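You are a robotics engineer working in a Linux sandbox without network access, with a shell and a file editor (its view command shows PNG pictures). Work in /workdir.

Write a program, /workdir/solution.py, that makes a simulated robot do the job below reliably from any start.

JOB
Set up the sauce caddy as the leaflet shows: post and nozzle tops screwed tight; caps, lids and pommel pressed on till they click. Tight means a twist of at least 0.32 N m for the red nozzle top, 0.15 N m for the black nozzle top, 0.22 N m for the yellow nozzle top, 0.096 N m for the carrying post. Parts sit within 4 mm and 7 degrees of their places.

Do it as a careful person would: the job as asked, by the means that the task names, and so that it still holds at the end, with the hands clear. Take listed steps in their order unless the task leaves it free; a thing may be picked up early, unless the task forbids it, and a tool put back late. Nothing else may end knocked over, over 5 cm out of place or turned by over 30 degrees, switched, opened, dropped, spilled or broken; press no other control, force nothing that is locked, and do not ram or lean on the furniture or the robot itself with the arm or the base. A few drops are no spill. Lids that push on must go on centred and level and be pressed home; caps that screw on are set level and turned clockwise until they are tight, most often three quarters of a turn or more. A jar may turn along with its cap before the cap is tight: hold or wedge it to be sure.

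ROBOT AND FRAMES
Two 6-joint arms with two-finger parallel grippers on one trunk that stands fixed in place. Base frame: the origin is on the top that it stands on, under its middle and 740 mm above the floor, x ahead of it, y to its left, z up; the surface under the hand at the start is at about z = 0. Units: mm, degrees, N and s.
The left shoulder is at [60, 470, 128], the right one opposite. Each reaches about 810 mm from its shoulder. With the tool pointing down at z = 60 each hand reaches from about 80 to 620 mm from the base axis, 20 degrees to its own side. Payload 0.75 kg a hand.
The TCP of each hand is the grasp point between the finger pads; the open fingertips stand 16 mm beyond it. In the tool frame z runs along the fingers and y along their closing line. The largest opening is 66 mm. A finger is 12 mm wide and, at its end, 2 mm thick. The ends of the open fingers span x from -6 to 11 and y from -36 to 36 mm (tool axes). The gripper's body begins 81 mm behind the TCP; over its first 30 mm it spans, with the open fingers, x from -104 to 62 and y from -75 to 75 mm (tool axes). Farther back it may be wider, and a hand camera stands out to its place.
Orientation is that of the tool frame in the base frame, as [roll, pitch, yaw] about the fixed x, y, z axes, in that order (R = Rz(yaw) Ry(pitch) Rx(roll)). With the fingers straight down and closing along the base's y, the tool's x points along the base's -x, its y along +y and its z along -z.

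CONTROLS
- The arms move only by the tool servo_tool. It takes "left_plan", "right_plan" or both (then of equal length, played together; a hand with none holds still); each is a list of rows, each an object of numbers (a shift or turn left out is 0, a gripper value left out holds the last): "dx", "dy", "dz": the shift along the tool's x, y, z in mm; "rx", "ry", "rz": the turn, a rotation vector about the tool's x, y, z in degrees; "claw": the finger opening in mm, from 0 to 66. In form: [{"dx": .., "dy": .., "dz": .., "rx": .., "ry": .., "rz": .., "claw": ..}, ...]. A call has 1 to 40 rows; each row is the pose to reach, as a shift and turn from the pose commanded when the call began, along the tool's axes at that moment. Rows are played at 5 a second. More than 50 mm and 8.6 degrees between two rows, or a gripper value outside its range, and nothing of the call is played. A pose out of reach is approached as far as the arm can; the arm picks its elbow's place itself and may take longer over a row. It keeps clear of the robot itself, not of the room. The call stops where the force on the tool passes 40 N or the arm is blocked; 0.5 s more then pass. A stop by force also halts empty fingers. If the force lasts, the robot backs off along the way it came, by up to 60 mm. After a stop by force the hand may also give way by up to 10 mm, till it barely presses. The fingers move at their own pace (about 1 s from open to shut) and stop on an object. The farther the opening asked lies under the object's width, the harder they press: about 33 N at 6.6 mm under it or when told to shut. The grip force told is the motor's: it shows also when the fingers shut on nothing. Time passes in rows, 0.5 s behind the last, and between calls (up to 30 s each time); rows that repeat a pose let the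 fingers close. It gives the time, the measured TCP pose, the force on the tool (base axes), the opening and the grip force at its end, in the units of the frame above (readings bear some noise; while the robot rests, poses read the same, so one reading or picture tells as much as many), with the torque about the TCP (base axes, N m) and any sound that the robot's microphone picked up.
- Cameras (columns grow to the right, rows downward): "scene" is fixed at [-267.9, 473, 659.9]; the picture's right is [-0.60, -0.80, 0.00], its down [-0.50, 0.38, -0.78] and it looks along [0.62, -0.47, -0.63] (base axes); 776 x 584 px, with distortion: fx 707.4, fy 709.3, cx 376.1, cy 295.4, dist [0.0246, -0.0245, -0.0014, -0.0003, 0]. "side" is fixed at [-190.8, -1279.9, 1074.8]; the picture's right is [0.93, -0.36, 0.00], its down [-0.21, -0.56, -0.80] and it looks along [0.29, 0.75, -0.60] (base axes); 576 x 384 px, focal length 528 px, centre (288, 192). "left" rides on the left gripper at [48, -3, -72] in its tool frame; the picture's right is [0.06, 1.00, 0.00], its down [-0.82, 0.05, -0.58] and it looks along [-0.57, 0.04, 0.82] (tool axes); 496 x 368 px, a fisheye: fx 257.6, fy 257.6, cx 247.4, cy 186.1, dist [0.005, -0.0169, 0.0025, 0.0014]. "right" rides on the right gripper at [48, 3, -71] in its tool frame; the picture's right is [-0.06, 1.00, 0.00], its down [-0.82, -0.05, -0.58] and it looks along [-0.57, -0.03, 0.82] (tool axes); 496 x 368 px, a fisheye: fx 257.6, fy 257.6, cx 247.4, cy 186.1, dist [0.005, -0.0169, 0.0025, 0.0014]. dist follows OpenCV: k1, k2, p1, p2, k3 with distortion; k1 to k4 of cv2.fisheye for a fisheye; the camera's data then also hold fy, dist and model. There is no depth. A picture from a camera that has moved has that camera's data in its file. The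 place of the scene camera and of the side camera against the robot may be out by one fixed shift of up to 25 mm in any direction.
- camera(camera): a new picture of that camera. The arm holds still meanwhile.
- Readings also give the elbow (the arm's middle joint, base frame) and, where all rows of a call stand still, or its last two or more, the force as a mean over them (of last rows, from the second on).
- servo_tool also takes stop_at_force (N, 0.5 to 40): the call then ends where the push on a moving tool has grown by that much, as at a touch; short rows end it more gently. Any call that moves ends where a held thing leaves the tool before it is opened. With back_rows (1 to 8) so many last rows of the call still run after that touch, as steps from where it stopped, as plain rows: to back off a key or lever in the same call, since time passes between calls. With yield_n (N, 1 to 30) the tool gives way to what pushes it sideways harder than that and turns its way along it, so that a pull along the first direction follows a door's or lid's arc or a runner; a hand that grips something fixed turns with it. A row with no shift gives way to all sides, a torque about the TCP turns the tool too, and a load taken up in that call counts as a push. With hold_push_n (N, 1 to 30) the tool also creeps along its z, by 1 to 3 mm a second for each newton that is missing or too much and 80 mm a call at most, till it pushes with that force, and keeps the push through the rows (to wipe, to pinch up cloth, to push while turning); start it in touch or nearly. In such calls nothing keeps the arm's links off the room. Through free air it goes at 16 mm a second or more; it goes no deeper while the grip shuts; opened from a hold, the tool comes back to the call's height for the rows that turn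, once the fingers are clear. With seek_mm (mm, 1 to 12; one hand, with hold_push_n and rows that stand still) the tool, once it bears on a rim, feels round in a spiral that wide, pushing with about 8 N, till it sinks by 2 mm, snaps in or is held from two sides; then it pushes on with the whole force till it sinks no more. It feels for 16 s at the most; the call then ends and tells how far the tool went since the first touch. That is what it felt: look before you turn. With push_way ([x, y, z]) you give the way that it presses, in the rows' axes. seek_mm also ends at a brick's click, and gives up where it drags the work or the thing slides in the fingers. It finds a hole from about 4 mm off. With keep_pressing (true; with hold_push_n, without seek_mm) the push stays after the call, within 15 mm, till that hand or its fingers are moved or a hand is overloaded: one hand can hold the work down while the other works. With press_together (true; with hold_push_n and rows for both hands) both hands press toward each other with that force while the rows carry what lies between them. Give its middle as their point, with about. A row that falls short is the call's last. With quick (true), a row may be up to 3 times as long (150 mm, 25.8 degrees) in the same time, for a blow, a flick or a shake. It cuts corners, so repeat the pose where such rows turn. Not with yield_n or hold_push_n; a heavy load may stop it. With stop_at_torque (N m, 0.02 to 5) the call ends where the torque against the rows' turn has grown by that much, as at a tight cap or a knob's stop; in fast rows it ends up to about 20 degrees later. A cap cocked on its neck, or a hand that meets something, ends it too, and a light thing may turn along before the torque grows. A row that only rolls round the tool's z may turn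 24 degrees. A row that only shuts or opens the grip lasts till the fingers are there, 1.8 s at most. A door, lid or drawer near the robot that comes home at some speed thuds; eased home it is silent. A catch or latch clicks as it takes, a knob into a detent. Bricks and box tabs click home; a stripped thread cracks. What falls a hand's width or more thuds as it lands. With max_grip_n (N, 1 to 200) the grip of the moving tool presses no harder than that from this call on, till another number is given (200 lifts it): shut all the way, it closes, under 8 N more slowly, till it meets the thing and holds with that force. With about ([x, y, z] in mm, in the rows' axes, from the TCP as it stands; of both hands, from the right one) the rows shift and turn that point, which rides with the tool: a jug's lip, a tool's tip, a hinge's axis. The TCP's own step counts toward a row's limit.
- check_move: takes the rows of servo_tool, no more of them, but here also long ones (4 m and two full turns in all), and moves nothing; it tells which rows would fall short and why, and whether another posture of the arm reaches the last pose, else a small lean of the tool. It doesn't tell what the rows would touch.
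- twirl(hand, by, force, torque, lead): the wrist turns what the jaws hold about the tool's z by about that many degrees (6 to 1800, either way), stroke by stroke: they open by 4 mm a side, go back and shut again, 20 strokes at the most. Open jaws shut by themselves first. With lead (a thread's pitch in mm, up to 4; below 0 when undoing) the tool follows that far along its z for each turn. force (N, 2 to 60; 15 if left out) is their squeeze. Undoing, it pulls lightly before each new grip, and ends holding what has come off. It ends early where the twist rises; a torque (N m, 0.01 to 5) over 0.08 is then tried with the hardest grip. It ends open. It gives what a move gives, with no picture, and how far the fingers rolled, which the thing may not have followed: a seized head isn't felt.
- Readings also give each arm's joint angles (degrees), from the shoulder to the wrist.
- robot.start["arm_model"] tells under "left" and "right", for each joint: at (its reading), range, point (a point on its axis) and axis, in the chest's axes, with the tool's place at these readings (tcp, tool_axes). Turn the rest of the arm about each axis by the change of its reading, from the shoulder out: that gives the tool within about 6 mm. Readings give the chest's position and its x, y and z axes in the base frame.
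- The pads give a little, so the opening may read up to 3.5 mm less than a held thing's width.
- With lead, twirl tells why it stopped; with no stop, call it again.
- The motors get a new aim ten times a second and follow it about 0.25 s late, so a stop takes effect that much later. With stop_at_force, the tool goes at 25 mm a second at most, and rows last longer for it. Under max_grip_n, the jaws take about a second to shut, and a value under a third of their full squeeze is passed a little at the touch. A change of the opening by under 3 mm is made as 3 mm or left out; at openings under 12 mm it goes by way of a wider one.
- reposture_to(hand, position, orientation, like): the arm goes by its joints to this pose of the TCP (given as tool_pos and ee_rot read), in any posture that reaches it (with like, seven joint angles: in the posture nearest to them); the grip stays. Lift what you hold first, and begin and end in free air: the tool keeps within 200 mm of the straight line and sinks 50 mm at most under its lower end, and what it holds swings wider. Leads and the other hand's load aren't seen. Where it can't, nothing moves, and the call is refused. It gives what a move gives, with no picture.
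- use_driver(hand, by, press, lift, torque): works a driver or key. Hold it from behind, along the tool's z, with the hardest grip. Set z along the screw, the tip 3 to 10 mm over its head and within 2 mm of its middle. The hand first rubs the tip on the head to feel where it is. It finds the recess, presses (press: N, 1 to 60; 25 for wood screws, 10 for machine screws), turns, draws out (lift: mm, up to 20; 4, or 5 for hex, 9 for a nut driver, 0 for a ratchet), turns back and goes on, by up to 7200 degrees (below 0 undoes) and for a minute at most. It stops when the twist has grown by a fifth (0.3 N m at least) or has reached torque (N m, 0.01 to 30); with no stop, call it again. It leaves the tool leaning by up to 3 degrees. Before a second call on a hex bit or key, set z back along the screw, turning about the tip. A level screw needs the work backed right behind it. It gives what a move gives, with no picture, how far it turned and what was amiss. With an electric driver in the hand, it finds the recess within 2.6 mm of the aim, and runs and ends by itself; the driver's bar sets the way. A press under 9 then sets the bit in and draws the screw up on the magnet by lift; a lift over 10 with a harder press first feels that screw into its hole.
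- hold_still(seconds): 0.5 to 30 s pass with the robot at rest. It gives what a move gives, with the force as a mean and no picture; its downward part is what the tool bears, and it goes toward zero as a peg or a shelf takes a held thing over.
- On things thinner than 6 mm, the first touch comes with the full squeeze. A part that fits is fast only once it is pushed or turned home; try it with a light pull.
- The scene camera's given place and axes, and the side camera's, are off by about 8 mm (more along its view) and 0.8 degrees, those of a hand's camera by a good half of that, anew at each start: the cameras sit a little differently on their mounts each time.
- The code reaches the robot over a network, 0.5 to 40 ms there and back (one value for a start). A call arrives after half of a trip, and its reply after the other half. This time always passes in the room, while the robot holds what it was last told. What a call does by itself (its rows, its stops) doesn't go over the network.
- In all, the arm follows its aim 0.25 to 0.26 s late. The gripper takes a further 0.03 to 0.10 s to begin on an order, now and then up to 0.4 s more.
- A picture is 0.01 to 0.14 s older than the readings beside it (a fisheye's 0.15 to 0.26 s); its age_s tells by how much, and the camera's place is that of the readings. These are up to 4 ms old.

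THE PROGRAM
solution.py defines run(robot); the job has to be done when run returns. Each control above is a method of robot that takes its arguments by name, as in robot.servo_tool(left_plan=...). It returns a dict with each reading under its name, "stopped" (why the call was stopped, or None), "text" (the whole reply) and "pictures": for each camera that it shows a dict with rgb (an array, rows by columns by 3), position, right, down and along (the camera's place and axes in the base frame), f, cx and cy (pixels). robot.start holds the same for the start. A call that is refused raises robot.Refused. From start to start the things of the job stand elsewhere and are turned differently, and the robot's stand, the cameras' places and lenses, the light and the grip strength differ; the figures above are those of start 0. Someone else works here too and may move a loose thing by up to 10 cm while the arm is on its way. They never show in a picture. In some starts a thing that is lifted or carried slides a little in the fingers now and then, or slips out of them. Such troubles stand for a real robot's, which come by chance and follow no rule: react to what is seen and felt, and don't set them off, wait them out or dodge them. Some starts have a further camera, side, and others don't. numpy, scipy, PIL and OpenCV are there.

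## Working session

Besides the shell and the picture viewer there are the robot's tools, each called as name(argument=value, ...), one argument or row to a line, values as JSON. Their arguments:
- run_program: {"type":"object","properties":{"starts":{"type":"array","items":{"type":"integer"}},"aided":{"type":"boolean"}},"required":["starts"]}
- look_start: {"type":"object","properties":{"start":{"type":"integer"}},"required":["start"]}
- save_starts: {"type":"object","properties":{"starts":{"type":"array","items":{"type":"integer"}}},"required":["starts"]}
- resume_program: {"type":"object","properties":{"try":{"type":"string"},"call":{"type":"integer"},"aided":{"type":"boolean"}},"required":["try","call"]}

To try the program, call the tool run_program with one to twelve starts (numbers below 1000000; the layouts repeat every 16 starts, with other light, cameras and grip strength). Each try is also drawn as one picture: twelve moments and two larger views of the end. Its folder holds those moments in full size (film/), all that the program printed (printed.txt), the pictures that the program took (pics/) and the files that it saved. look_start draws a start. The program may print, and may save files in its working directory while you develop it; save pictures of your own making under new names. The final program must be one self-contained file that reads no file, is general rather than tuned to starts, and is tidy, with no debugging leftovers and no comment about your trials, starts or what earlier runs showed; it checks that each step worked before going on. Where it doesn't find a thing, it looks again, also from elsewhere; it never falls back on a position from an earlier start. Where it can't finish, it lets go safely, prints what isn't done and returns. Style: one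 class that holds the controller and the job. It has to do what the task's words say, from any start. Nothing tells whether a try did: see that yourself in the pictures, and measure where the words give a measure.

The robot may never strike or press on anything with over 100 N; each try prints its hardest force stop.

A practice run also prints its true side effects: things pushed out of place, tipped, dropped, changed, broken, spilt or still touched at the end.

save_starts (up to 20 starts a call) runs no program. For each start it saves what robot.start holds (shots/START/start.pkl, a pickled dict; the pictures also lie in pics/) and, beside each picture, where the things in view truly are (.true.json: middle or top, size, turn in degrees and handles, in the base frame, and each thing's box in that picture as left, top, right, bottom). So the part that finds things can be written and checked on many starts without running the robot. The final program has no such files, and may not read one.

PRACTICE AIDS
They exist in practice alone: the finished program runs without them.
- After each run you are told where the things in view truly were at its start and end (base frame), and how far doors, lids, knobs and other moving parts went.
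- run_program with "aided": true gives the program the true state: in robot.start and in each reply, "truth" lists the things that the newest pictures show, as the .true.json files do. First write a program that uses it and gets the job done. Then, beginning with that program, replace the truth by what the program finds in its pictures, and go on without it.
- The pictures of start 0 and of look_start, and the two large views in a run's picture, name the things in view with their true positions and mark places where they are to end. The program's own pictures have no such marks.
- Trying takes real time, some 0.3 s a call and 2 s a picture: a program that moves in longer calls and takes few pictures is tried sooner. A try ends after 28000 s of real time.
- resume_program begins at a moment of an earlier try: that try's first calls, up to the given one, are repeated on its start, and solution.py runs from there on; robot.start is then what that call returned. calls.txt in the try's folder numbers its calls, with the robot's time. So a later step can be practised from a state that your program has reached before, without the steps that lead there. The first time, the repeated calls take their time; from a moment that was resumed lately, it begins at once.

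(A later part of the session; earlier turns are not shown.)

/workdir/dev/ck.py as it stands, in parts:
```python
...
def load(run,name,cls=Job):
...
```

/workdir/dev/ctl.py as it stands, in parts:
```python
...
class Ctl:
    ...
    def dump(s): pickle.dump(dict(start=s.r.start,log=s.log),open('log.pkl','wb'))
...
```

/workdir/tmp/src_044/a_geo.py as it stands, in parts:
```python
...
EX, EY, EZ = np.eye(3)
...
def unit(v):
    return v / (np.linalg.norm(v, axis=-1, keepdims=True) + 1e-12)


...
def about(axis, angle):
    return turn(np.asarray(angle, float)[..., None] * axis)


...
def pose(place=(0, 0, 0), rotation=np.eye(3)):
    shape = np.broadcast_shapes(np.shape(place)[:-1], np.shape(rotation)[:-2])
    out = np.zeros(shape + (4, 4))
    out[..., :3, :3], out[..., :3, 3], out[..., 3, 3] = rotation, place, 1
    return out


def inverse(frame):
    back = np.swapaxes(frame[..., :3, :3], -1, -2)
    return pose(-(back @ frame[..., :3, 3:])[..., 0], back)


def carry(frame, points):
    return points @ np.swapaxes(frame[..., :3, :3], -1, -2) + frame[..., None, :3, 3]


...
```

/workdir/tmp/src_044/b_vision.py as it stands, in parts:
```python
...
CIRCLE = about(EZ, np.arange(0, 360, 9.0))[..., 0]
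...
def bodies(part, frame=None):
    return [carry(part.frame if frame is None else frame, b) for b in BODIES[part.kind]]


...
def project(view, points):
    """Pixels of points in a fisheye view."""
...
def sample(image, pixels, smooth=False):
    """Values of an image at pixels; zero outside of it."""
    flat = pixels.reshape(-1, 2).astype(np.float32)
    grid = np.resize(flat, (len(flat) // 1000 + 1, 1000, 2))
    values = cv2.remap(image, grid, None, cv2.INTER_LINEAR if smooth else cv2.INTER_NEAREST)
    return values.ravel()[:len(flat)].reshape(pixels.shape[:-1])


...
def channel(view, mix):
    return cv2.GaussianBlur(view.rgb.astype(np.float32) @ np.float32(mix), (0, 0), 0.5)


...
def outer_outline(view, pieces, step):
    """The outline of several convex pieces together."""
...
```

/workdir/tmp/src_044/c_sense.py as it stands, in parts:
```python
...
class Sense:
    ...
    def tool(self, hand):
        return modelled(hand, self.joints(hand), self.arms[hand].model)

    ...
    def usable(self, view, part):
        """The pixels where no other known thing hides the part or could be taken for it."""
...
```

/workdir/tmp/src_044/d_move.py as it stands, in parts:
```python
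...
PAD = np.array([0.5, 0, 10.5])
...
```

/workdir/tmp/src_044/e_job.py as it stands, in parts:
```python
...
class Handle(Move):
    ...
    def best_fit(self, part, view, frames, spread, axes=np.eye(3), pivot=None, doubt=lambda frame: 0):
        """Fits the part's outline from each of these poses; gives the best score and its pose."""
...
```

```bash
cd /workdir; cat src/c_sense.py
```

```text
from b_vision import *
# ---------------------------------------------------------------- the robot and its job

# An arm's model: joint offsets, sag at shoulder and elbow, flaws of the links, origin of the caddy.
MODEL_GUESS = np.r_[np.zeros(6), 0.04, 0.04, np.zeros(42), 280, -30, 0]
MODEL_SPREAD = np.r_[0.8, 0.4, 0.4, 2.5, 2, 2.5, 0.1, 0.15, np.repeat(6 * [0.55, 0.11] + [0.7, 0.2], 3),
                     200, 200, 1.5]
POSE_NOISE = np.diag(np.repeat([0.35, 0.07], 3) ** 2)


def joint_errors(model, q):
    errors = model[..., :6] + np.zeros_like(q)
    fore = np.sin(np.radians(q[..., 1] + q[..., 2]))
    errors[..., 1] += model[..., 6] * (np.sin(np.radians(q[..., 1] + 11)) + fore) / 1.5
    errors[..., 2] += model[..., 7] * fore
    return errors


def modelled(hand, q, model):
    """Where the tool truly is at these joint readings."""
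    return pose(-model[..., -3:]) @ flawed(hand, q + joint_errors(model, q), model[..., 8:-3])


SAUCES = {'yellow': -40, 'black': 40, 'red': 120}
RELISHES = {'green': 120, 'orange': 40, 'blue': -40}
SPOONS = {'first': ((150, 15), (-55, -118)), 'second': ((150, 65), (0, -118)),
          'third': ((150, 115), (55, -118))}
POST_STAND = (150, -55)
# The rings, sockets and stud on the plate, and the holders on the tray: x, y, radius, top.
FIXTURES = np.array([(50, y, 28.7, 43) for y in SAUCES.values()]
                    + [(-50, y, 29.5, 29) for y in RELISHES.values()]
                    + [(*socket, 8.5, 45) for _, socket in SPOONS.values()] + [(0, 0, 3, 27)])
HOLDERS = [(*holder, 9, 31) for holder, _ in SPOONS.values()] + [(*POST_STAND, 3, 22)]
# The feet of the arms and of the camera pole, in the base frame.
FEET = [(60, 470, 112, 75), (60, -470, 112, 75), (0, 0, 52, 100)]
POLE = np.array([(0, 0, 60), (-200, 0, 690.0)])
LEAFLET_EDGE = 235
LYING = about(EZ, np.arange(0, 360, 30.0))[..., 0]


def first(pair):
    return pair[0]


class Sense:
    def __init__(self, robot):
        self.robot, self.now = robot, robot.start
        self.arms = {hand: SimpleNamespace(model=MODEL_GUESS, told_mount=None, mount=None, mount_fits=[],
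                                           view=None, sights=[], aim=self.reading(hand), adrift=True,
                                           drift=np.zeros(6), way=np.zeros(6), held=None,
                                           parked=True) for hand in SIDE}
        self.parts = {}
        self.gains = {hand: np.ones(3) for hand in SIDE}
        self.plate, self.clicked = np.eye(4), False
        self.dice, self.whim = np.random.default_rng(0), 0.0
        self.add_part('post', 'grey', place=(0, 0, 18), holder=POST_STAND)
        for colour, y in SAUCES.items():
            self.add_part(f'{colour} bottle', colour, place=(50, y, PLATE_TOP))
        for kind, carrier in (('nozzle', 'bottle'), ('cap', 'nozzle')):
            for colour in SAUCES:
                self.add_part(f'{colour} {kind}', colour, carrier=f'{colour} {carrier}')
        for colour, y in RELISHES.items():
            self.add_part(f'{colour} pot', colour, place=(-50, y, PLATE_TOP))
        for colour in RELISHES:
            self.add_part(f'{colour} lid', colour, carrier=f'{colour} pot')
        for name, (holder, socket) in SPOONS.items():
            self.add_part(f'{name} spoon', 'grey', place=(*socket, PLATE_TOP), holder=holder)
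        self.add_part('pommel', 'brown', carrier='post')

    def add_part(self, name, colour, place=None, carrier=None, holder=None):
        """Notes a part, in the leaflet's order; it belongs on a place of the plate or on a carrier.

        Post and spoons come in holders that are part of the tray.
        """
        stand = holder and pose([*holder, TRAY_FLOOR])
        self.parts[name] = SimpleNamespace(name=name, kind=name.split()[-1], colour=colour, place=place,
                                           carrier=carrier, stand=stand, frame=stand, in_hand=None,
                                           last_seen=None, seen_close=False, missed_at=[], sure=False,
                                           placed=False, clicked=False, done=False)

    def standing_about(self, *except_for):
        """The parts whose places are known and that no hand holds."""
        return [part for part in self.parts.values() if part.frame is not None
                and part.in_hand is None and not any(part is other for other in except_for)]

    def fixtures(self):
        on_plate = FIXTURES.copy()
        on_plate[:, :2] = carry(self.plate, FIXTURES[:, :3])[:, :2]
        return np.vstack([on_plate, HOLDERS])

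    # ------------------------------------------------------------ readings and calibration

    def reading(self, hand):
        rotation = Rotation.from_euler('xyz', self.now[hand + '_ee_rot'], degrees=True)
        return pose(self.now[hand + '_tool_pos'], rotation.as_matrix())

    def joints(self, hand):
        return backward(hand, self.reading(hand))

    def gap(self, hand):
        return self.now[hand + '_finger_gap']

    def origin(self, hand):
        """Where the caddy's frame lies in the base frame, as this arm reckons."""
        return self.arms[hand].model[-3:]

    def tool(self, hand):
        return modelled(hand, self.joints(hand), self.arms[hand].model)

    def joints_for(self, hand, frames):
        """The joint readings at which the tool truly is at these poses."""
        model, frames = self.arms[hand].model, pose(self.origin(hand)) @ frames
        q = backward(hand, frames)
        q = backward(hand, frames @ inverse(flawed(hand, q, model[8:-3])) @ forward(hand, q))
        return q - joint_errors(model, q)

    def calibrate(self, hand):
        """Fits the arm's model to all camera poses that were measured so far."""
        arm = self.arms[hand]
        q, cameras, weights = (np.array(column) for column in zip(*arm.sights))
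        prior = np.diag(1 / MODEL_SPREAD ** 2)
        changes = 0.001 * np.eye(len(prior) + 1, len(prior), -1)[:, None]
        for step in range(4 if len(q) < 8 else 2):
            errors = twist_between(cameras, modelled(hand, q, arm.model + changes) @ arm.mount)
            error, slopes = errors[0], np.moveaxis(errors[1:] - errors[0], 0, -1) / 0.001
            size = np.einsum('ni,nij,nj->n', error, weights, error)
            trust = 1 / (1 + size / 12) if step or len(q) >= 8 else np.ones(len(q))
            weighted = np.swapaxes(slopes, 1, 2) @ weights * trust[:, None, None]
            pull = (weighted @ error[..., None]).sum(0)[:, 0] + prior @ (arm.model - MODEL_GUESS)
            arm.model = arm.model - np.linalg.solve((weighted @ slopes).sum(0) + prior, pull)

    def snap(self, hand):
        """A picture of a hand's camera, in the tool's frame."""
        arm = self.arms[hand]
        shot = self.robot.camera(camera=hand)['pictures'][hand]
        view = SimpleNamespace(rgb=shot['rgb'], hand=hand, gap=self.gap(hand), masks={},
                               focus=np.array([shot['f'], shot['fy']]),
                               centre=np.array([shot['cx'], shot['cy']]),
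                               lens=np.append(np.flip(shot['dist']), 1))
        if arm.told_mount is None:
            axes = Rotation.from_matrix(np.array([shot['right'], shot['down'], shot['along']]).T)
            arm.told_mount = inverse(self.reading(hand)) @ pose(shot['position'], axes.as_matrix())
        if len(arm.mount_fits) < 5:
            arm.mount_fits.append(twist_between(arm.told_mount, fit_mount(view, arm.told_mount)))
            arm.mount = nudged(arm.told_mount, np.median(arm.mount_fits, axis=0))
        view.q, view.camera = self.joints(hand), arm.mount
        rows, columns = np.indices(view.rgb.shape[:2])
        rim = np.hypot(columns - view.centre[0], rows - view.centre[1]) > 262
        rim[:2] = rim[-2:] = rim[:, :2] = rim[:, -2:] = True
        view.free = np.uint8(~rim & (silhouette(view, finger_bodies(view.gap), 2) == 0))
        arm.view = view
        return view

    def place_view(self, view):
        arm = self.arms[view.hand]
        view.tool = modelled(view.hand, view.q, arm.model)
        view.camera = view.tool @ arm.mount

    def follow_plate(self, view, usable):
        """Notes how far the caddy, with all that stands on it, has slid on the tray."""
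        plate = search_plate(view, usable, self.plate)
        if plate is None:
            return
        plate, _, _ = fit_camera(view, usable, plate, [0.5, 0.5, 0.6, 0.1, 0.1, 0.1, 1, 1, 0.35], (7, 5, 4, 3))
        for part in self.standing_about():
            if part.placed:
                part.frame = plate @ inverse(self.plate) @ part.frame
        self.plate = plate

    def look(self, hand):
        """Takes a picture and improves the calibration with the tray and plate in it."""
        arm, view = self.arms[hand], self.snap(hand)
        self.place_view(view)
        things = [b for part in self.standing_about() for b in bodies(part)] + self.held_bodies(view)
        usable = view.free & (1 - silhouette(view, things, 3))
        if not arm.sights:
            view.camera = pose(search_tray(view)) @ view.camera
            spread, reaches, needed = [30, 30, 8, 3, 3, 3], (25, 25, 20, 20, 15, 15, 10, 10), 140
        elif len(arm.sights) < 4:
            spread, reaches, needed = [5, 5, 3, 1, 1, 1], (16, 16, 12, 10), 60
        else:
            spread, reaches, needed = [2, 2, 2, 0.5, 0.5, 0.5], (), 30
        if self.parts['post'].placed:
            self.follow_plate(view, usable)
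        _, weight, view.agree = fit_camera(view, usable, self.plate, spread + [1e-3] * 3,
                                           reaches + (7, 5, 4, 3, 3))
        if view.agree >= needed:
            softened = np.linalg.solve(np.eye(6) + weight @ POSE_NOISE, weight)
            arm.sights.append((view.q, view.camera, softened))
            self.calibrate(hand)
        self.place_view(view)
        bare = silhouette(view, [TRAY]) & usable & (1 - silhouette(view, [carry(self.plate, PLATE)], 4))
        if np.count_nonzero(bare) > 3000 and view.agree >= needed:
            tray = np.median(view.rgb[bare > 0], axis=0)
            gain = TRAY_COLOUR / tray
            if tray.max() > 245:
                gain = self.gains[hand] / self.gains[hand][2] * gain[2]
            self.gains[hand] = gain
        view.gain = self.gains[hand]
        return view

    # ------------------------------------------------------------ finding things

    def held_bodies(self, view):
        part = self.arms[view.hand].held
        return [] if part is None else bodies(part, view.tool @ part.in_hand)

    def usable(self, view, part):
        """The pixels where no other known thing hides the part or could be taken for it."""
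        if part.in_hand is not None:
            alike = [b for other in self.standing_about() if other.colour == part.colour for b in bodies(other)]
            return view.free & (1 - silhouette(view, alike, 1))
        eye, hiding = view.camera[:3, 3], self.held_bodies(view)
        distance = np.inf if part.frame is None else np.linalg.norm(middle(part) - eye)
        for other in self.standing_about(part):
            alike = other.colour == part.colour or part.colour in ('black', 'brown')
            if alike or np.linalg.norm(middle(other) - eye) < distance and other.kind != 'spoon':
                hiding += bodies(other)
        if part.colour == 'black':
            origin = self.origin(view.hand)
            hiding += [lathe((r, 0), (r, top)) + [x, y, 0] - origin for x, y, r, top in FEET]
            elbow = arm_points(view.hand, view.q)[0]
            for a, b, r in ((*POLE, 24), (shoulder(view.hand), elbow, 50),
                            (shoulder(view.hand) - 90 * EZ, shoulder(view.hand), 62),
                            (shoulder(view.hand) - [190, 0, 90], shoulder(view.hand) - 90 * EZ, 62)):
                joints = np.linspace(a, b, 4) - origin
                hiding += [np.vstack([r * BALL + c, r * BALL + d]) for c, d in zip(joints, joints[1:])]
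            hiding += [lathe((6, 20), (6, top)) + [x, y, 0] for x, y, r, top in self.fixtures() if r < 10]
        return view.free & (1 - silhouette(view, hiding, 1))

    def search(self, part, views, spots, toppled=False):
        """The best resting pose for a part in these views, and how well it agrees with them."""
        usables, found = [self.usable(view, part) for view in views], [(0.0, None)]
        spots = spots[(spots[:, 0] < TRAY[-1, 0]) | (abs(spots[:, 1]) > LEAFLET_EDGE)]
        families = [[EZ, *LYING[:6]]] if part.kind == 'cap' else [[EZ], LYING][:1 + toppled]
        for k, axes in enumerate(families):
            for frame in likely_poses(part, views, usables, spots, axes):
                score, frame = self.search_near(part, views, usables, frame, [frame[:3, 2]], 9.0)
                doubted = any(np.linalg.norm(middle(part, frame) - spot) < 15 for spot in part.missed_at)
                among_shadows = part.colour == 'black' and floor_at(middle(part, frame)) == PLATE_TOP
                found.append((score - 0.08 * k - 0.2 * doubted - 0.15 * among_shadows, frame))
        return max(found, key=first)

    def search_near(self, part, views, usables, frame, axes, radius):
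        """The same within a radius around a pose."""
        if part.colour == 'black':
            views = [shaded(view, bodies(part, frame), usable) for view, usable in zip(views, usables)]
        spots = middle(part, frame) + level_grid(radius, 1.5)
        rough = [best_trial(part, resting(part.kind, spots, axis), views, usables) for axis in axes]
        found = []
        for _, frame in sorted(rough, key=first)[-3:]:
            spread = [20, 20, 0.35, 0.01, 0.01, 30 if abs(frame[2, 2]) < 0.7 else 0.01]
            frame, share = fit_part(part, frame, views, usables, spread)
            found.append(((agreement(part, frame, views, usables) + share) / 2, frame))
        return max(found, key=first)
```

```bash
cd /workdir; cat src/d_move.py; cat dev/ck.py dev/wrapper.py
```

```text
from c_sense import *


def box_points(low, high, step=14.0):
    """Points on the faces of a box."""
    axes = [np.linspace(a, b, int(np.ceil((b - a) / step)) + 1) for a, b in zip(low, high)]
    points = np.array(np.meshgrid(*axes)).reshape(3, -1).T
    return points[((points == low) | (points == high)).any(1)]


PAD = np.array([0.5, 0, 10.5])
GRIP_WIDTH = {'post': 18, 'bottle': 48, 'nozzle': 40, 'cap': 14, 'pot': 49, 'lid': 57, 'spoon': 8,
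              'pommel': 38}
# The +y finger with the jaws shut, in sections: z, x from and to, y from and to.
FINGER = [(16.5, -2, 8, 0, 2), (11, -4, 9, 0.5, 4.5), (5, -6, 11, 1, 7), (-3, -9, 12, 2, 10.5),
          (-12, -12, 14, 3, 14.5), (-22, -16, 16, 4, 19), (-33, -20, 19, 5, 23),
          (-44, -24, 22, 6, 27), (-55, -28, 30, 7, 30), (-67, -30, 30, 7, 31), (-81, -30, 30, 7, 31)]
FINGER_POINTS = np.array([(x, y, z) for z, x0, x1, y0, y1 in FINGER[:-1]
                          for x in np.linspace(x0, x1, 3 + (z < -20)) for y in (y0, y1)])
HAND_BOXES = np.array([[(-28, -75, -110), (30, 75, -81)], [(38, -16, -92), (62, 16, -62)],
                       [(-104, -23, -135), (-58, 23, -85)], [(-58, -20, -140), (-28, 20, -110)],
                       [(-34, -38, -170), (36, 38, -110)]])
HAND_POINTS = np.vstack([box_points(*box, step) for box, step in zip(HAND_BOXES, (14, 14, 16, 20, 20))])
# The foot of the left arm as the robot keeps clear of it: x, y, radius, top.
ARM_FOOT = np.array([(60, 470, 114, 88), (60, 470, 82, 175), (-10, 470, 106, 120), (-80, 470, 106, 100)])
STIFFNESS = np.array([0.75, 5.0, 4.4, 0.18, 0.65, 0.18])  # N m a degree


def rod_distance(points, a, b):
    share = np.clip((points - a) @ (b - a) / ((b - a) @ (b - a)), 0, 1)
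    return np.linalg.norm(points - a - share[..., None] * (b - a), axis=-1)


def eased(count):
    share = np.arange(1, count + 1) / count
    return 0.55 * share + 0.45 * share ** 2 * (3 - 2 * share)


def joint_play(q):
    """By how much the joints sag under their aim, and by how much friction holds them back."""
    upper = np.radians(q[1])
    out = (59.55 * np.cos(upper) + 300 * np.sin(upper) + 300 * np.sin(upper + np.radians(q[2]))) / 100
    return (np.array([0, 0.05 - 0.23 * out, -0.45, 0, 0, 0]),
            np.array([0.12, 0.1 + 0.13 * out, 0.36, 0.14, 0.18, 0.12]))


class Trouble(Exception):
    """A step went wrong in a way that a new attempt may mend."""


class Move(Sense):
    # ------------------------------------------------------------ clearance

    def hand_points(self, gap):
        finger = FINGER_POINTS + gap / 2 * EY
        return np.vstack([finger, finger * [1, -1, 1], HAND_POINTS])

    def solids(self, hand, ignore):
        """The things that stand about, as cylinders: the middles of both ends, and the radius."""
        origin = self.origin(hand)
        posts = np.vstack([FEET, ARM_FOOT * [1, SIDE[hand], 1, 1]]) - [*origin[:2], 0, 0]
        rows = [(x, y, 0, x, y, top, r) for x, y, r, top in np.vstack([posts, self.fixtures()])]
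        for part in self.standing_about(*ignore):
            axis, foot = part.frame[:3, 2], part.frame[:3, 3]
            rows += [(*foot + piece[0][1] * axis, *foot + piece[-1][1] * axis, max(piece)[0])
                     for piece in PROFILES[part.kind]]
        return np.split(np.float32(rows), [3, 6], axis=1)

    def clearance(self, hand, q, gap, load=None, ignore=()):
        """Least distance between the arm, at each row of joint readings, and all else.

        load is a part and its pose in the tool frame; it counts as a piece of the arm.
        """
        arm = self.arms[hand]
        origin = self.origin(hand)
        elbow, wrist, _ = arm_points(hand, q + joint_errors(arm.model, q))
        local = self.hand_points(gap)
        if load is not None:
            local = np.vstack([local, carry(load[1], skin(load[0].kind, 14, 4))])
            ignore = (*ignore, load[0])
        points = carry(modelled(hand, q, arm.model), local)
        fore = wrist[:, None] + (elbow - wrist)[:, None] * np.linspace(0, 1, 9)[:, None] - origin
        points = np.concatenate([points, fore], 1)
        radii = np.float32(np.append(np.zeros(len(local)), [42, 42, 36, 33, 33, 36, 40, 45, 50]))
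        x, y, z = np.ascontiguousarray(np.moveaxis(points, -1, 0), np.float32)
        shelf = np.maximum(np.maximum(148 - x, y + 90), abs(z - 425) - 12)
        leaflet = np.maximum(np.maximum(178 + 0.445 * z - 0.89 * x, abs(y) - LEAFLET_EDGE), z - 285)
        outside = np.maximum(np.maximum(TRAY[0, 0] - x, x - TRAY[-1, 0]),
                             np.maximum(TRAY[0, 1] - y, y - TRAY[-1, 1]))
        rim = 1.8 + np.hypot(np.maximum(abs(outside + 2.5) - 2.5, 0), np.maximum(z - 11, 0))
        floor = z - floor_at(points) + np.append(10 * (local[:, 2] > -20), np.zeros(9))
        least = (np.min([shelf, leaflet, rim, floor, 390 - x], axis=0) - radii).min(1)

        a, b, radius = self.solids(hand, ignore)
        low, high = (np.stack([f(c, axis=1) for c in (x, y, z)], -1)[:, None] for f in (np.min, np.max))
        row, k = np.nonzero(((high > np.minimum(a, b) - radius - 45)
                             & (low < np.maximum(a, b) + radius + 45)).all(-1))
        apart = [c[row] - a[k, i, None] for i, c in enumerate((x, y, z))]
        along = sum(c * unit(b - a)[k, i, None] for i, c in enumerate(apart))
        side = np.sqrt(abs(sum(c * c for c in apart) - along ** 2)) - radius[k]
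        end = np.maximum(-along, along - np.linalg.norm(b - a, axis=1)[k, None])
        away = np.where(np.minimum(side, end) > 0, np.sqrt(side ** 2 + end ** 2), np.maximum(side, end))
        np.minimum.at(least, row, (away - radii).min(1))

        other = OTHER[hand]
        elbow, wrist, axes = arm_points(other, self.joints_for(other, self.rest_pose(other)))
        few = np.r_[0:len(local):4, -9:0]
        for a, b, radius in ((*POLE, 27), (elbow, wrist, 45), (wrist, wrist + 200 * axes[:, 2], 45),
                             (wrist + 85 * axes[:, 2], wrist + 90 * axes[:, 2], 110)):
            away = rod_distance(points[:, few] + origin, a, b) - radius - radii[few]
            least = np.minimum(least, away.min(1))
        return least

    def load(self, hand):
        part = self.arms[hand].held
        return None if part is None else (part, part.in_hand)

    def stretch(self, hand, a, b, step=8.0):
        """Joint readings from a to b, so dense that nothing on the hand skips more than step."""
        size = abs(b - a) @ np.radians([500, 500, 400, 150, 250, 110]) * 0.7
        return np.linspace(a, b, int(size / step) + 2)

    def route(self, hand, start, goal, gap, margin, patience, random_nodes=0):
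        """Corners of a clear path through joint space, or None."""
        load = self.load(hand)
        ends = self.clearance(hand, np.array([start, goal]), gap, load)
        ends_at = forward(hand, np.array([start, goal]))

        def clear(a, b):
            q = self.stretch(hand, a, b)
            apart = np.linalg.norm(forward(hand, q)[:, None, :3, 3] - ends_at[:, :3, 3], axis=-1)
            wanted = np.minimum(margin, (ends - 1.5 + 0.15 * apart).min(1))
            return all((self.clearance(hand, q[k], gap, load) >= wanted[k]).all()
                       for k in (slice(None, None, 6), slice(None)))

        def drawn_back(q):
            frame = forward(hand, q)
            inward = unit((shoulder(hand) - frame[:3, 3]) * [1, 1, 0])
            shifts = [up * EZ + back * inward for up in (25, 55, 90, 140, 200)
                      for back in (0, 25, 60, 110, 170)]
            shifts += [-far * frame[:3, 2] for far in (40, 90)]
            shifts += [far * frame[:3, 0] * [1, 1, 0] for far in (-70, -30, 30, 70)]
            trials = np.vstack([backward(hand, pose(np.array(shifts)) @ frame),
                                self.dice.normal(q, [6, 8, 8, 12, 12, 25], (random_nodes, 6))])
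            trials = trials[joint_room(trials) > 0]
            return trials[self.clearance(hand, trials, gap, load) > margin] if len(trials) else trials

        if clear(start, goal):
            return [goal]
        home = self.joints_for(hand, self.rest_pose(hand))
        nodes = np.vstack([start, goal, drawn_back(start), drawn_back(goal), home,
                           np.append(home[:5], start[5]), np.append(home[:5], goal[5])])
        costs = (abs(nodes[:, None] - nodes) * [1.5, 1.5, 1, 1, 1, 1]).max(-1) + 12
        checked = {(0, 1): False}
        costs[0, 1] = np.inf
        for _ in range(patience):
            total, before = dijkstra(np.where(np.isinf(costs), 0, costs), indices=0,
                                     return_predecessors=True)
            if np.isinf(total[1]):
                break
            chain = [1]
            while chain[0] != 0:
                chain.insert(0, before[chain[0]])
            for edge in zip(chain, chain[1:]):
                if edge not in checked:
                    checked[edge] = clear(*nodes[list(edge)])
                if not checked[edge]:
                    costs[edge] = np.inf
                    costs[[node for node in edge if node > 1]] += 4
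                    break
            else:
                return list(nodes[chain[1:]])
        return None

    def within_reach(self, hand, tools):
        """The poses, leaned a little about the pads where else the elbow would be nearly straight."""
        pads, axes = (tools @ pose(PAD))[..., :3, 3], tools[..., :3, :3]
        back = (200 + PAD[2]) * axes[..., 2]
        arm = pads - back + self.origin(hand) - shoulder(hand)
        lever = np.cross(back, unit(arm))
        excess = np.maximum(np.linalg.norm(arm, axis=-1) - 595, 0)
        lean = np.minimum(np.degrees(excess / (np.linalg.norm(lever, axis=-1) + 1)), 6)
        return pose(pads, about(unit(lever), lean) @ axes) @ pose(-PAD)

    def rest_pose(self, hand):
        return pose(np.array([235, 300 * SIDE[hand], 290]) - self.origin(hand), DOWN)

    # ------------------------------------------------------------ moving

    def call(self, tool, **arguments):
        try:
            self.now = getattr(self.robot, tool)(**arguments)
        except self.robot.Refused as refusal:
            raise Trouble(f'a move was refused: {refusal}') from None
        self.clicked |= any(word in str(self.now.get('heard')) for word in ('click', 'snap'))
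        return self.now

    def anchor(self, hand):
        """Makes the robot's commanded pose known again, in free air."""
        self.arms[hand].aim, self.arms[hand].adrift = self.reading(hand), False
        with contextlib.suppress(Trouble):
            self.call('reposture_to', hand=hand,
                      position=[float(v) for v in self.now[hand + '_tool_pos']],
                      orientation=[float(v) for v in self.now[hand + '_ee_rot']])

    def send(self, hand, aims, claw=None, **options):
        """Plays commanded poses; tells whether all of them were played."""
        arm, poses = self.arms[hand], [self.arms[hand].aim]
        for aim in aims:
            twist = twist_between(poses[-1], aim)
            count = int(max(np.linalg.norm(twist[:3]) / 48, np.linalg.norm(twist[3:]) / 8.0)) + 1
            poses += list(nudged(poses[-1], np.arange(1, count + 1)[:, None] / count * twist))
        poses = np.array(poses[1:])
        while len(poses):
            rows = twist_between(np.eye(4), inverse(arm.aim) @ poses[:40])
            jumps = np.linalg.norm(np.diff(rows[:, 3:], axis=0), axis=1)
            rows = rows[:1 + np.append(jumps > 8.55, True).argmax()]
            plan = [dict(zip(('dx', 'dy', 'dz', 'rx', 'ry', 'rz'), map(float, row))) for row in rows]
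            if claw is not None:
                plan[0]['claw'] = float(np.clip(claw, 0, OPEN))
            reply = self.call('servo_tool', **{hand + '_plan': plan}, **options)
            arm.aim, poses = poses[len(rows) - 1], poses[len(rows):]
            short = reply['stopped'] or 'out of reach' in reply['text']
            if short:
                arm.aim, arm.adrift = self.reading(hand), True
            self.check_gap(hand)
            if short:
                return False
        return True

    def check_gap(self, hand):
        arm, part = self.arms[hand], self.arms[hand].held
        if part is not None and self.gap(hand) < GRIP_WIDTH[part.kind] / 2:
            arm.held, part.frame, part.in_hand = None, self.tool(hand) @ part.in_hand, None
            raise Trouble(f'the {part.name} has slipped out')

    def follow(self, hand, path, rest=0, free=True, strain=0.0, **options):
        """Leads the joints through these readings, with an aim ahead to beat their friction.

        In free air it learns from where they end how far off their aim is just now.
        """
        arm, aims = self.arms[hand], []
        start = held = self.joints(hand)
        way, run = arm.way * [0, 0.8, 0.8, 0, 0, 0], np.zeros(6)
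        for q in path:
            step = np.where(abs(q - held) > 0.02, q - held, 0)
            run = np.where(step * run < 0, 0, run) + step
            way, held = np.where(run, np.sign(run), way), held + step
            sag, friction = joint_play(q)
            way = np.where(abs(strain) > 0.3 * friction, np.sign(strain), way)
            aims.append(forward(hand, q + sag + arm.drift + way * friction + strain))
        played, arm.way = self.send(hand, aims + aims[-1:] * rest, **options), np.sign(way)
        if played and free and not self.bears(hand):
            lead, moved = backward(hand, arm.aim) - self.joints(hand) - sag, self.joints(hand) - start
            arm.drift = np.where((moved * way > 0.05) | (abs(run) > 0.8),
                                 lead - np.sign(way) * friction,
                                 np.clip(arm.drift, lead - friction, lead + friction))
        return played

    def travel(self, hand, goal, claw=None, rest=1):
        """Takes the tool to a pose by a path that is clear of everything."""
        arm, other = self.arms[hand], self.arms[OTHER[hand]]
        if not other.parked:
            self.park(OTHER[hand])
        arm.parked = False
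        if arm.adrift:
            self.anchor(hand)
        arm.drift = 0.6 * arm.drift
        here, there = self.joints(hand), self.joints_for(hand, goal)
        gap = max(self.gap(hand), claw or 0)
        routes = (self.route(hand, here, there, gap, *care)
                  for care in ((14, 40), (8, 80), (3, 200), (2, 400, 60)))
        corners = joint_room(there) > -1 and next(filter(None, routes), None)
        if not corners:
            raise Trouble('no clear way for the arm')
        path = []
        for a, b in zip([here] + corners, corners):
            whole = forward(hand, np.linspace(a, b, 9))
            steps = 8 * twist_between(whole[:-1], whole[1:])
            count = max(np.linalg.norm(steps[:, :3], axis=1).max() / 34,
                        np.linalg.norm(steps[:, 3:], axis=1).max() / 6.2, abs(b - a).max() / 9)
            path += list(a + (b - a) * eased(int(count) + 1)[:, None])
        if not self.follow(hand, path, claw=claw, rest=rest):
            raise Trouble('the arm was stopped on its way')

    def park(self, hand):
        self.travel(hand, self.rest_pose(hand), rest=0)
        self.arms[hand].parked = True

    def slide(self, hand, goal, step=12.0, **options):
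        """Takes the tool toward a pose in a straight line, as far as the arm reaches."""
        here = self.tool(hand)
        twist = twist_between(here, goal)
        count = int(max(np.linalg.norm(twist[:3]) / step, np.linalg.norm(twist[3:]) / 5)) + 1
        path = self.joints_for(hand, self.within_reach(hand, nudged(here, eased(count)[:, None] * twist)))
        path = path[:np.append(joint_room(path) > -4, False).argmin()]
        return len(path) > 0 and self.follow(hand, path, **options)

    def miss(self, hand, goal, point=10 * EZ):
        """How far a point that rides with the tool is from where the goal would have it."""
        return carry(self.tool(hand), point[None])[0] - carry(goal, point[None])[0]

    def bears(self, hand):
        """Whether the tool is pushed upward by more than the joints' friction explains."""
        return self.now[hand + '_force'][2] > 10.5

    def settle(self, hand, goal, point=10 * EZ, within=(0.5, 0.5, 0.8), tries=8):
        """Corrects the tool till that point is where the goal has it, or over what is in the way."""
        for _ in range(tries):
            miss = self.miss(hand, goal, point)
            if self.bears(hand) and miss[2] < 6:
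                goal = raised(goal, max(miss[2], 0) + 1.5)
            elif (abs(miss) < within).all():
                break
            self.slide(hand, goal)

    def claw(self, hand, opening, rows=2, **options):
        self.send(hand, [self.arms[hand].aim] * rows, claw=opening, **options)
        return self.gap(hand)

    def roll(self, hand, by, step=20.0, rest=0, **options):
        """Turns the last joint alone, clockwise as seen along the tool; tells if it got there."""
        arm = self.arms[hand]
        count = int(np.ceil(abs(by) / step))
        rows = [{'rz': float(by * min(k + 1, count) / count)} for k in range(count + rest)]
        stopped = self.call('servo_tool', **{hand + '_plan': rows}, **options)['stopped']
        arm.aim = self.reading(hand) if stopped else arm.aim @ pose(rotation=about(EZ, by))
        return not stopped

    def rolled(self, hand):
        """The last joint's angle, clockwise as seen along the tool."""
        return -SIDE[hand] * self.joints(hand)[5]

    def bear(self, hand, goal, force, point=PAD, **options):
        """Strains the joints so that the tool, if it is held at the goal, exerts this force."""
        q, model, spot = self.joints_for(hand, goal), self.arms[hand].model, pose(point)
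        here = modelled(hand, q, model) @ spot
        levers = twist_between(here, modelled(hand, q + 0.01 * np.eye(6), model) @ spot) / 0.01
        strain = np.degrees(levers[:, :3] @ force) / 1000 / STIFFNESS
        return self.follow(hand, [q], free=False, strain=strain, **options)

    def twist(self, hand):
        """The torque with which the wrist turns clockwise."""
        return -float(self.reading(hand)[:3, 2] @ self.now[hand + '_moment'])
import sys,pickle,glob,time;sys.path[:0]=['/workdir/src']
from f_steps import *
from u1 import dots,save,sheet,STUD
np.set_printoptions(suppress=True,linewidth=170,precision=1)
def load(run,name,cls=Job):
    c=cls.__new__(cls);n,d=pickle.load(open(glob.glob(f'/workdir/runs/{run}')[0]+f'/ck_{name}.pkl','rb'));vars(c).update(d)
    for a,v in dict(plate=np.eye(4),whim=0.,dice=np.random.default_rng(0)).items(): vars(c).setdefault(a,v)
    for p in c.parts.values():
        if p.colour in('steel','pale'): p.colour='grey'
        vars(p).setdefault('missed_at',[])
    for h,a in c.arms.items():
        if len(a.model)==17:
            a.told_mount=a.mount;a.mount=a.fingers[0];a.mount_fits=[0]*5;a.model=np.r_[a.model[:8],np.zeros(42),a.model[14:]]
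            for k in range(4): c.calibrate(h)
    return c
class Cam:
    def camera(s,camera): return s.r
def views(run,c,which=None):
    "views of a run's log, placed with c's calibration"
    D=pickle.load(open(f'/workdir/runs/{run}/log.pkl','rb'));c.robot=Cam();V=[];now=c.now
    for e in D['log']:
        if e['name']=='camera' and e['k']['camera'] in SIDE:
            c.robot.r=e['r'];c.now=e['last'];v=c.snap(e['k']['camera']);c.place_view(v);v.n=e['n'];v.state=e.get('state');v.now=e['last'];v.truth=e['r'].get('truth');v.gain=c.gains[v.hand];V.append(v)
    c.now=now;return V
def fixt():
    return [lathe((r,top-.01),(r,top))+[x,y,0] for x,y,r,top in FIXTURES]
def draw(v,B,k=1.6,step=5,im=None,col=(255,0,255)):
    return dots(v,np.vstack([outline(v,b,step)[0] for b in B]),k,im,col)
def show(ims,cols=2): save('/workdir/tmp/a.png',sheet(ims,cols))
def zoom(v,X,half=30,k=8,B=(),step=3):
    u=project(v,np.array(X,float)[None])[0];A=np.array([[k,0,-(u[0]-half)*k],[0,k,-(u[1]-half)*k]])
    im=cv2.warpAffine(v.rgb,A,(int(2*half*k),)*2,flags=cv2.INTER_CUBIC)
    for b in B:
        for p in (project(v,outline(v,b,step)[0])-u+half)*k:
            if abs(p).max()<5000: cv2.circle(im,(int(p[0]*16),int(p[1]*16)),16,(255,0,255),-1,cv2.LINE_AA,4)
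    return im

def restore(c,v):
    "puts c into the state at view v"
    for k,(f,i,d) in v.state['parts'].items(): p=c.parts[k];p.frame,p.in_hand,p.done=f,i,d
    for h,(m,n) in v.state['arms'].items(): c.arms[h].held=n and c.parts[n];c.arms[h].model=m.copy() if len(m)>17 else c.arms[h].model
    c.plate=v.state.get('plate',np.eye(4));c.now=v.now;c.place_view(v);v.gain=v.state['gains'][v.hand]
import e_job; e_job.Job=Job
import sys; sys.path[:0]=['/workdir/src','/workdir/dev']
from f_steps import *
from harness import *
def run(robot):
    whole(Job,robot)
```

```bash
cd /workdir/dev; export OMP_NUM_THREADS=1 OPENBLAS_NUM_THREADS=1
cat > t84.py <<'E'
from ck import *
c=load('043_start33','end');p=c.parts['post']
for q in c.parts.values(): q.frame=None
P=pickle.load(open('../tmp/posts.pkl','rb'));OUT=[]
k=int(sys.argv[1])
def topscore(view,frames):
    light = cv2.GaussianBlur(np.log(channel(view, np.ones(3) / 3) + 15), (0, 0), 1.0)
    slope = (cv2.Sobel(light, -1, 1, 0) + 1j * cv2.Sobel(light, -1, 0, 1)) / 8
    field = slope ** 2 / (abs(slope) ** 2 + 0.015 ** 2)
    out=[]
    for f in frames:
        toward = unit((inverse(f) @ view.camera)[:3, 3] * [1, 1, 0])
        arc=about(EZ,np.arange(-108,109,9.))@toward;sides=arc[[2,22]]
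        Pn=[9*arc+158*EZ,4.2*CIRCLE[::3]+171*EZ]+[9*sides+h*EZ for h in (154,148)]+[4.7*sides+h*EZ for h in (161,164,167)]
        T=[np.cross(EZ,arc),np.cross(EZ,CIRCLE[::3])]+[np.tile(EZ,(2,1))]*(len(Pn)-2)
        Pn,T=np.vstack(Pn),np.vstack(T)
        fs=f@pose(np.arange(-2,2.1,.5)[:,None]*EZ)
        pixels=project(view,carry(fs,Pn));n=unit(project(view,carry(fs,Pn+.1*T))-pixels)@[1,1j]
        seen=sample(np.float32(field.real),pixels,True)+1j*sample(np.float32(field.imag),pixels,True)
        out.append((-(seen*np.conj(n)**2).real.mean(1)).max())
    return np.array(out)
for name,v,old in P[k::2]:
    pads=v.tool@pose(PAD);c.arms[v.hand].held=p;p.in_hand=old;grip=pose(-PAD)@old;t=time.time();R=[]
    us=c.usable(v,p)
    for down in range(-4,37,4):
        for tilt in range(-30,31,3):
            f=pads@pose(rotation=about(EY,tilt))@pose(down*grip[:3,2]*-1)@grip
            s,f=c.best_fit(p,v,[f],[.6,.3,.6,.3,.5,.1],pads[:3,:3],np.array([0,0,inverse(grip)[2,3]+down]))
            pts=outer_outline(v,bodies(p,f),2.5)[0];N=np.count_nonzero(sample(cv2.erode(us,np.ones((5,5))),project(v,pts)))
            R.append((s,down,tilt,f,N))
    T=topscore(v,[r[3] for r in R])
    OUT.append((name,R,T,pads,grip))
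pickle.dump(OUT,open(f'../tmp/t84_{k}.pkl','wb'))
E
(python t84.py 0 & python t84.py 1; wait); cat > t85.py <<'E'
from ck import *
O=pickle.load(open('../tmp/t84_0.pkl','rb'))+pickle.load(open('../tmp/t84_1.pkl','rb'));O.sort(key=lambda o:o[0])
for name,R,T,pads,grip in O:
    s,d,t,N=(np.array([r[i] for r in R],float) for i in (0,1,2,4))
    top=np.array([carry(inverse(pads)@r[3],158*EZ[None])[0] for r in R])
    row=f'{name:12} lean {np.degrees(np.arctan2(grip[0,2],-grip[2,2])):4.0f}'
    for S in (s,(s-.3)*N/N.max()*2,s+T):
        i=S.argmax();far=np.linalg.norm(top-top[i],axis=1)>7
        row+=f' | {S[i]:.2f}({S[far].max():.2f}) {d[i]:3.0f} {t[i]:3.0f} top {top[i][0]:5.1f} {top[i][2]:5.1f}'
    print(row, f's {s[i]:.2f} T {T[i]:.2f}')
E
python t85.py
```

```text
039_27:107   lean  -10 | 0.78(0.66)   0   3 top -10.7 -50.8 | 0.73(0.49)   0   3 top -10.7 -50.8 | 1.44(0.78)   0   3 top -10.7 -50.8 s 0.78 T 0.66
039_27:83    lean  -12 | 0.65(0.58)   0  -3 top  -8.1 -50.8 | 0.50(0.33)   0   0 top -10.1 -50.1 | 1.30(0.70)   0   0 top -10.1 -50.1 s 0.64 T 0.65
039_30:106   lean  -12 | 0.70(0.63)  -4  -3 top  -7.7 -54.0 | 0.53(0.33)   0   0 top  -9.5 -50.2 | 1.13(0.71)  -4  -3 top  -7.7 -54.0 s 0.70 T 0.44
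042_46:105   lean  -13 | 0.72(0.61)   0   0 top -10.1 -49.4 | 0.62(0.40)   0   3 top -11.4 -49.0 | 1.39(0.72)   0   0 top -10.1 -49.4 s 0.72 T 0.67
042_46:91    lean  -12 | 0.60(0.59)   4   0 top  -8.2 -45.1 | 0.42(0.32)   0   3 top -11.5 -48.7 | 1.13(0.72)  -4  -3 top  -7.1 -52.5 s 0.51 T 0.63
042_46:98    lean  -13 | 0.65(0.58)   0   0 top -10.6 -49.1 | 0.52(0.32)   0   0 top -10.6 -49.1 | 1.12(0.73)   0   0 top -10.6 -49.1 s 0.65 T 0.47
042_48:112   lean   -0 | 0.70(0.63)   0   0 top   1.0 -49.0 | 0.42(0.33)   0   0 top   1.0 -49.0 | 0.97(0.93)   0   0 top   1.0 -49.0 s 0.70 T 0.26
042_48:122   lean   -0 | 0.79(0.65)  -4   0 top   1.4 -53.3 | 0.50(0.35)  -4   0 top   1.4 -53.3 | 1.12(0.95)  -4   0 top   1.4 -53.3 s 0.79 T 0.33
043_33:133   lean   -0 | 0.69(0.61)   0   0 top  -1.7 -53.1 | 0.39(0.28)   0   0 top  -1.7 -53.1 | 0.93(0.88)  -4  -3 top   1.2 -56.6 s 0.64 T 0.29
043_33:138   lean   -1 | 0.82(0.63)  -4  -3 top   1.8 -57.0 | 0.40(0.29)  -4  -3 top   1.8 -57.0 | 1.12(0.88)  -4  -3 top   1.8 -57.0 s 0.82 T 0.30
043_34:145   lean    0 | 0.76(0.64)  -4  -3 top   3.6 -55.1 | 0.38(0.31)  -4  -3 top   3.6 -55.1 | 1.12(0.91)  -4  -3 top   3.6 -55.1 s 0.76 T 0.37
043_34:153   lean    3 | 0.77(0.67)  -4   0 top   3.3 -55.4 | 0.41(0.29)   0   0 top   3.3 -51.9 | 1.16(0.92)  -4   0 top   3.3 -55.4 s 0.77 T 0.39
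043_34:159   lean    2 | 0.80(0.70)  -4   0 top   2.8 -55.6 | 0.42(0.31)  -4   0 top   2.8 -55.6 | 1.10(0.95)  -4   0 top   2.8 -55.6 s 0.80 T 0.31
043_34:169   lean    2 | 0.77(0.65)  -4   0 top   2.9 -55.5 | 0.40(0.30)  -4   0 top   2.9 -55.5 | 1.08(0.86)  -4   0 top   2.9 -55.5 s 0.77 T 0.31
043_35:121   lean   -0 | 0.84(0.66)  -4  -3 top   3.4 -54.9 | 0.42(0.31)  -4  -3 top   3.4 -54.9 | 1.14(1.00)  -4  -3 top   3.4 -54.9 s 0.84 T 0.31
043_35:128   lean   -1 | 0.79(0.61)  -4  -3 top   2.3 -55.9 | 0.37(0.33)  -4  -3 top   2.3 -55.9 | 1.11(0.89)  -4  -3 top   2.3 -55.9 s 0.79 T 0.33
043_36:131   lean   -0 | 0.67(0.56)  -4   0 top   2.4 -50.2 | 0.38(0.24)  -4   0 top   2.4 -50.2 | 1.29(0.84)  -4   0 top   2.4 -50.2 s 0.67 T 0.62
043_36:139   lean   -0 | 0.71(0.60)  -4   0 top   2.3 -50.2 | 0.42(0.25)  -4   0 top   2.3 -50.2 | 1.31(0.90)  -4   0 top   2.3 -50.2 s 0.71 T 0.60
043_37:83    lean   -0 | 0.74(0.60)  -4  -3 top   0.7 -50.6 | 0.44(0.20)  -4   0 top   0.3 -50.7 | 1.15(0.86)  -4  -3 top   0.7 -50.6 s 0.74 T 0.41
043_37:93    lean    1 | 0.70(0.58)  -4   0 top   0.2 -50.6 | 0.40(0.22)  -4   0 top   0.2 -50.6 | 1.10(0.83)  -4   0 top   0.2 -50.6 s 0.70 T 0.41
043_38:117   lean  -12 | 0.63(0.57)   0   3 top -13.4 -47.9 | 0.51(0.32)   0   3 top -13.4 -47.9 | 1.08(0.79)   0   0 top -10.3 -48.8 s 0.58 T 0.49
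043_38:127   lean  -13 | 0.63(0.58)  -4   0 top -13.9 -51.9 | 0.51(0.31)   0   0 top -13.1 -48.1 | 1.11(0.72)  -4  -3 top -10.6 -52.8 s 0.58 T 0.53
043_38:132   lean  -13 | 0.60(0.57)  -4   3 top -16.3 -51.8 | 0.47(0.42)  -4   3 top -16.3 -51.8 | 1.11(0.67)   0   0 top -12.1 -49.2 s 0.55 T 0.56
043_39:64    lean    0 | 0.64(0.63)  16   0 top   1.3 -36.1 | 0.37(0.33)   0   0 top   1.3 -52.0 | 0.92(0.88)  16   0 top   1.3 -36.1 s 0.64 T 0.28
043_39:71    lean   -0 | 0.60(0.59)  16   0 top   2.0 -36.6 | 0.32(0.30)   4   0 top   1.8 -48.3 | 0.95(0.94)  16   0 top   2.0 -36.6 s 0.60 T 0.35
043_40:104   lean    0 | 0.49(0.49)   8   0 top  -0.3 -46.2 | 0.18(0.18)   0   0 top  -0.2 -53.9 | 0.92(0.84)  -4  -6 top   6.1 -57.4 s 0.43 T 0.49
043_40:111   lean   -1 | 0.53(0.49)  36   0 top  -1.0 -18.5 | 0.20(0.18)   0   0 top  -1.5 -54.3 | 0.90(0.90)   0   0 top  -1.5 -54.3 s 0.49 T 0.41
043_41:108   lean  -12 | 0.71(0.59)   0   0 top -11.5 -50.9 | 0.59(0.36)   0   0 top -11.5 -50.9 | 1.15(0.70)   0   0 top -11.5 -50.9 s 0.71 T 0.44
043_41:116   lean  -13 | 0.69(0.58)   0  -3 top  -7.4 -52.5 | 0.53(0.30)   0  -3 top  -7.4 -52.5 | 1.14(0.79)   0  -3 top  -7.4 -52.5 s 0.69 T 0.45
043_41:122   lean  -13 | 0.81(0.68)   0   0 top -10.3 -51.6 | 0.73(0.43)   0   0 top -10.3 -51.6 | 1.40(0.86)   0   0 top -10.3 -51.6 s 0.81 T 0.58
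043_42:145   lean   -0 | 0.86(0.60)  -4  -3 top   3.7 -51.2 | 0.59(0.28)  -4  -3 top   3.7 -51.2 | 1.25(0.94)  -4  -3 top   3.7 -51.2 s 0.86 T 0.39
043_42:151   lean    0 | 0.78(0.61)  -4  -3 top   3.4 -51.0 | 0.49(0.26)  -4  -3 top   3.4 -51.0 | 1.17(0.91)  -4  -3 top   3.4 -51.0 s 0.78 T 0.39
043_43:104   lean  -11 | 0.69(0.60)   0   0 top -12.4 -53.4 | 0.57(0.41)   0   0 top -12.4 -53.4 | 1.04(0.72)   0   0 top -12.4 -53.4 s 0.69 T 0.35
043_43:114   lean  -12 | 0.68(0.61)   0   0 top -11.7 -53.7 | 0.56(0.42)   0   0 top -11.7 -53.7 | 1.16(0.81)   0   0 top -11.7 -53.7 s 0.68 T 0.47
043_44:106   lean  -12 | 0.61(0.55)   0   0 top  -8.6 -48.0 | 0.42(0.29)   0   0 top  -8.6 -48.0 | 0.98(0.75)   0   0 top  -8.6 -48.0 s 0.61 T 0.37
043_44:111   lean  -13 | 0.66(0.57)   0   0 top  -8.4 -48.0 | 0.48(0.30)   0   0 top  -8.4 -48.0 | 1.05(0.77)   0   0 top  -8.4 -48.0 s 0.66 T 0.39
044_51:161   lean    0 | 0.48(0.47)  28 -15 top   5.2 -21.7 | 0.11(0.09)  -4 -18 top  17.0 -51.4 | 0.78(0.70)  20 -21 top  10.4 -28.1 s 0.27 T 0.51
044_51:172   lean    0 | 0.93(0.50)  16 -27 top  15.2 -30.4 | 0.22(0.07)  16 -27 top  15.2 -30.4 | 1.69(1.04)  16 -24 top  15.3 -30.7 s 0.91 T 0.78
044_51:183   lean    0 | 0.54(0.36)  12 -21 top  13.5 -35.6 | 0.10(0.03)  12 -21 top  13.5 -35.6 | 0.99(0.64)  12 -21 top  13.5 -35.6 s 0.54 T 0.46
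044_51:193   lean    0 | 0.53(0.52)  20 -18 top   9.2 -28.9 | 0.10(0.10)  20 -18 top   9.2 -28.9 | 0.86(0.82)  28 -18 top   7.0 -20.9 s 0.52 T 0.34
044_51:201   lean    0 | 0.46(0.41)  -4 -15 top  14.2 -52.3 | 0.12(0.05)  -4 -15 top  14.2 -52.3 | 0.87(0.71)   0 -15 top  13.2 -48.3 s 0.44 T 0.42
045_51:161   lean    0 | 0.55(0.41)  20  -3 top   2.2 -30.7 | 0.22(0.09)  20  -3 top   2.2 -30.7 | 1.10(0.63)  20  -3 top   2.2 -30.7 s 0.55 T 0.55
```

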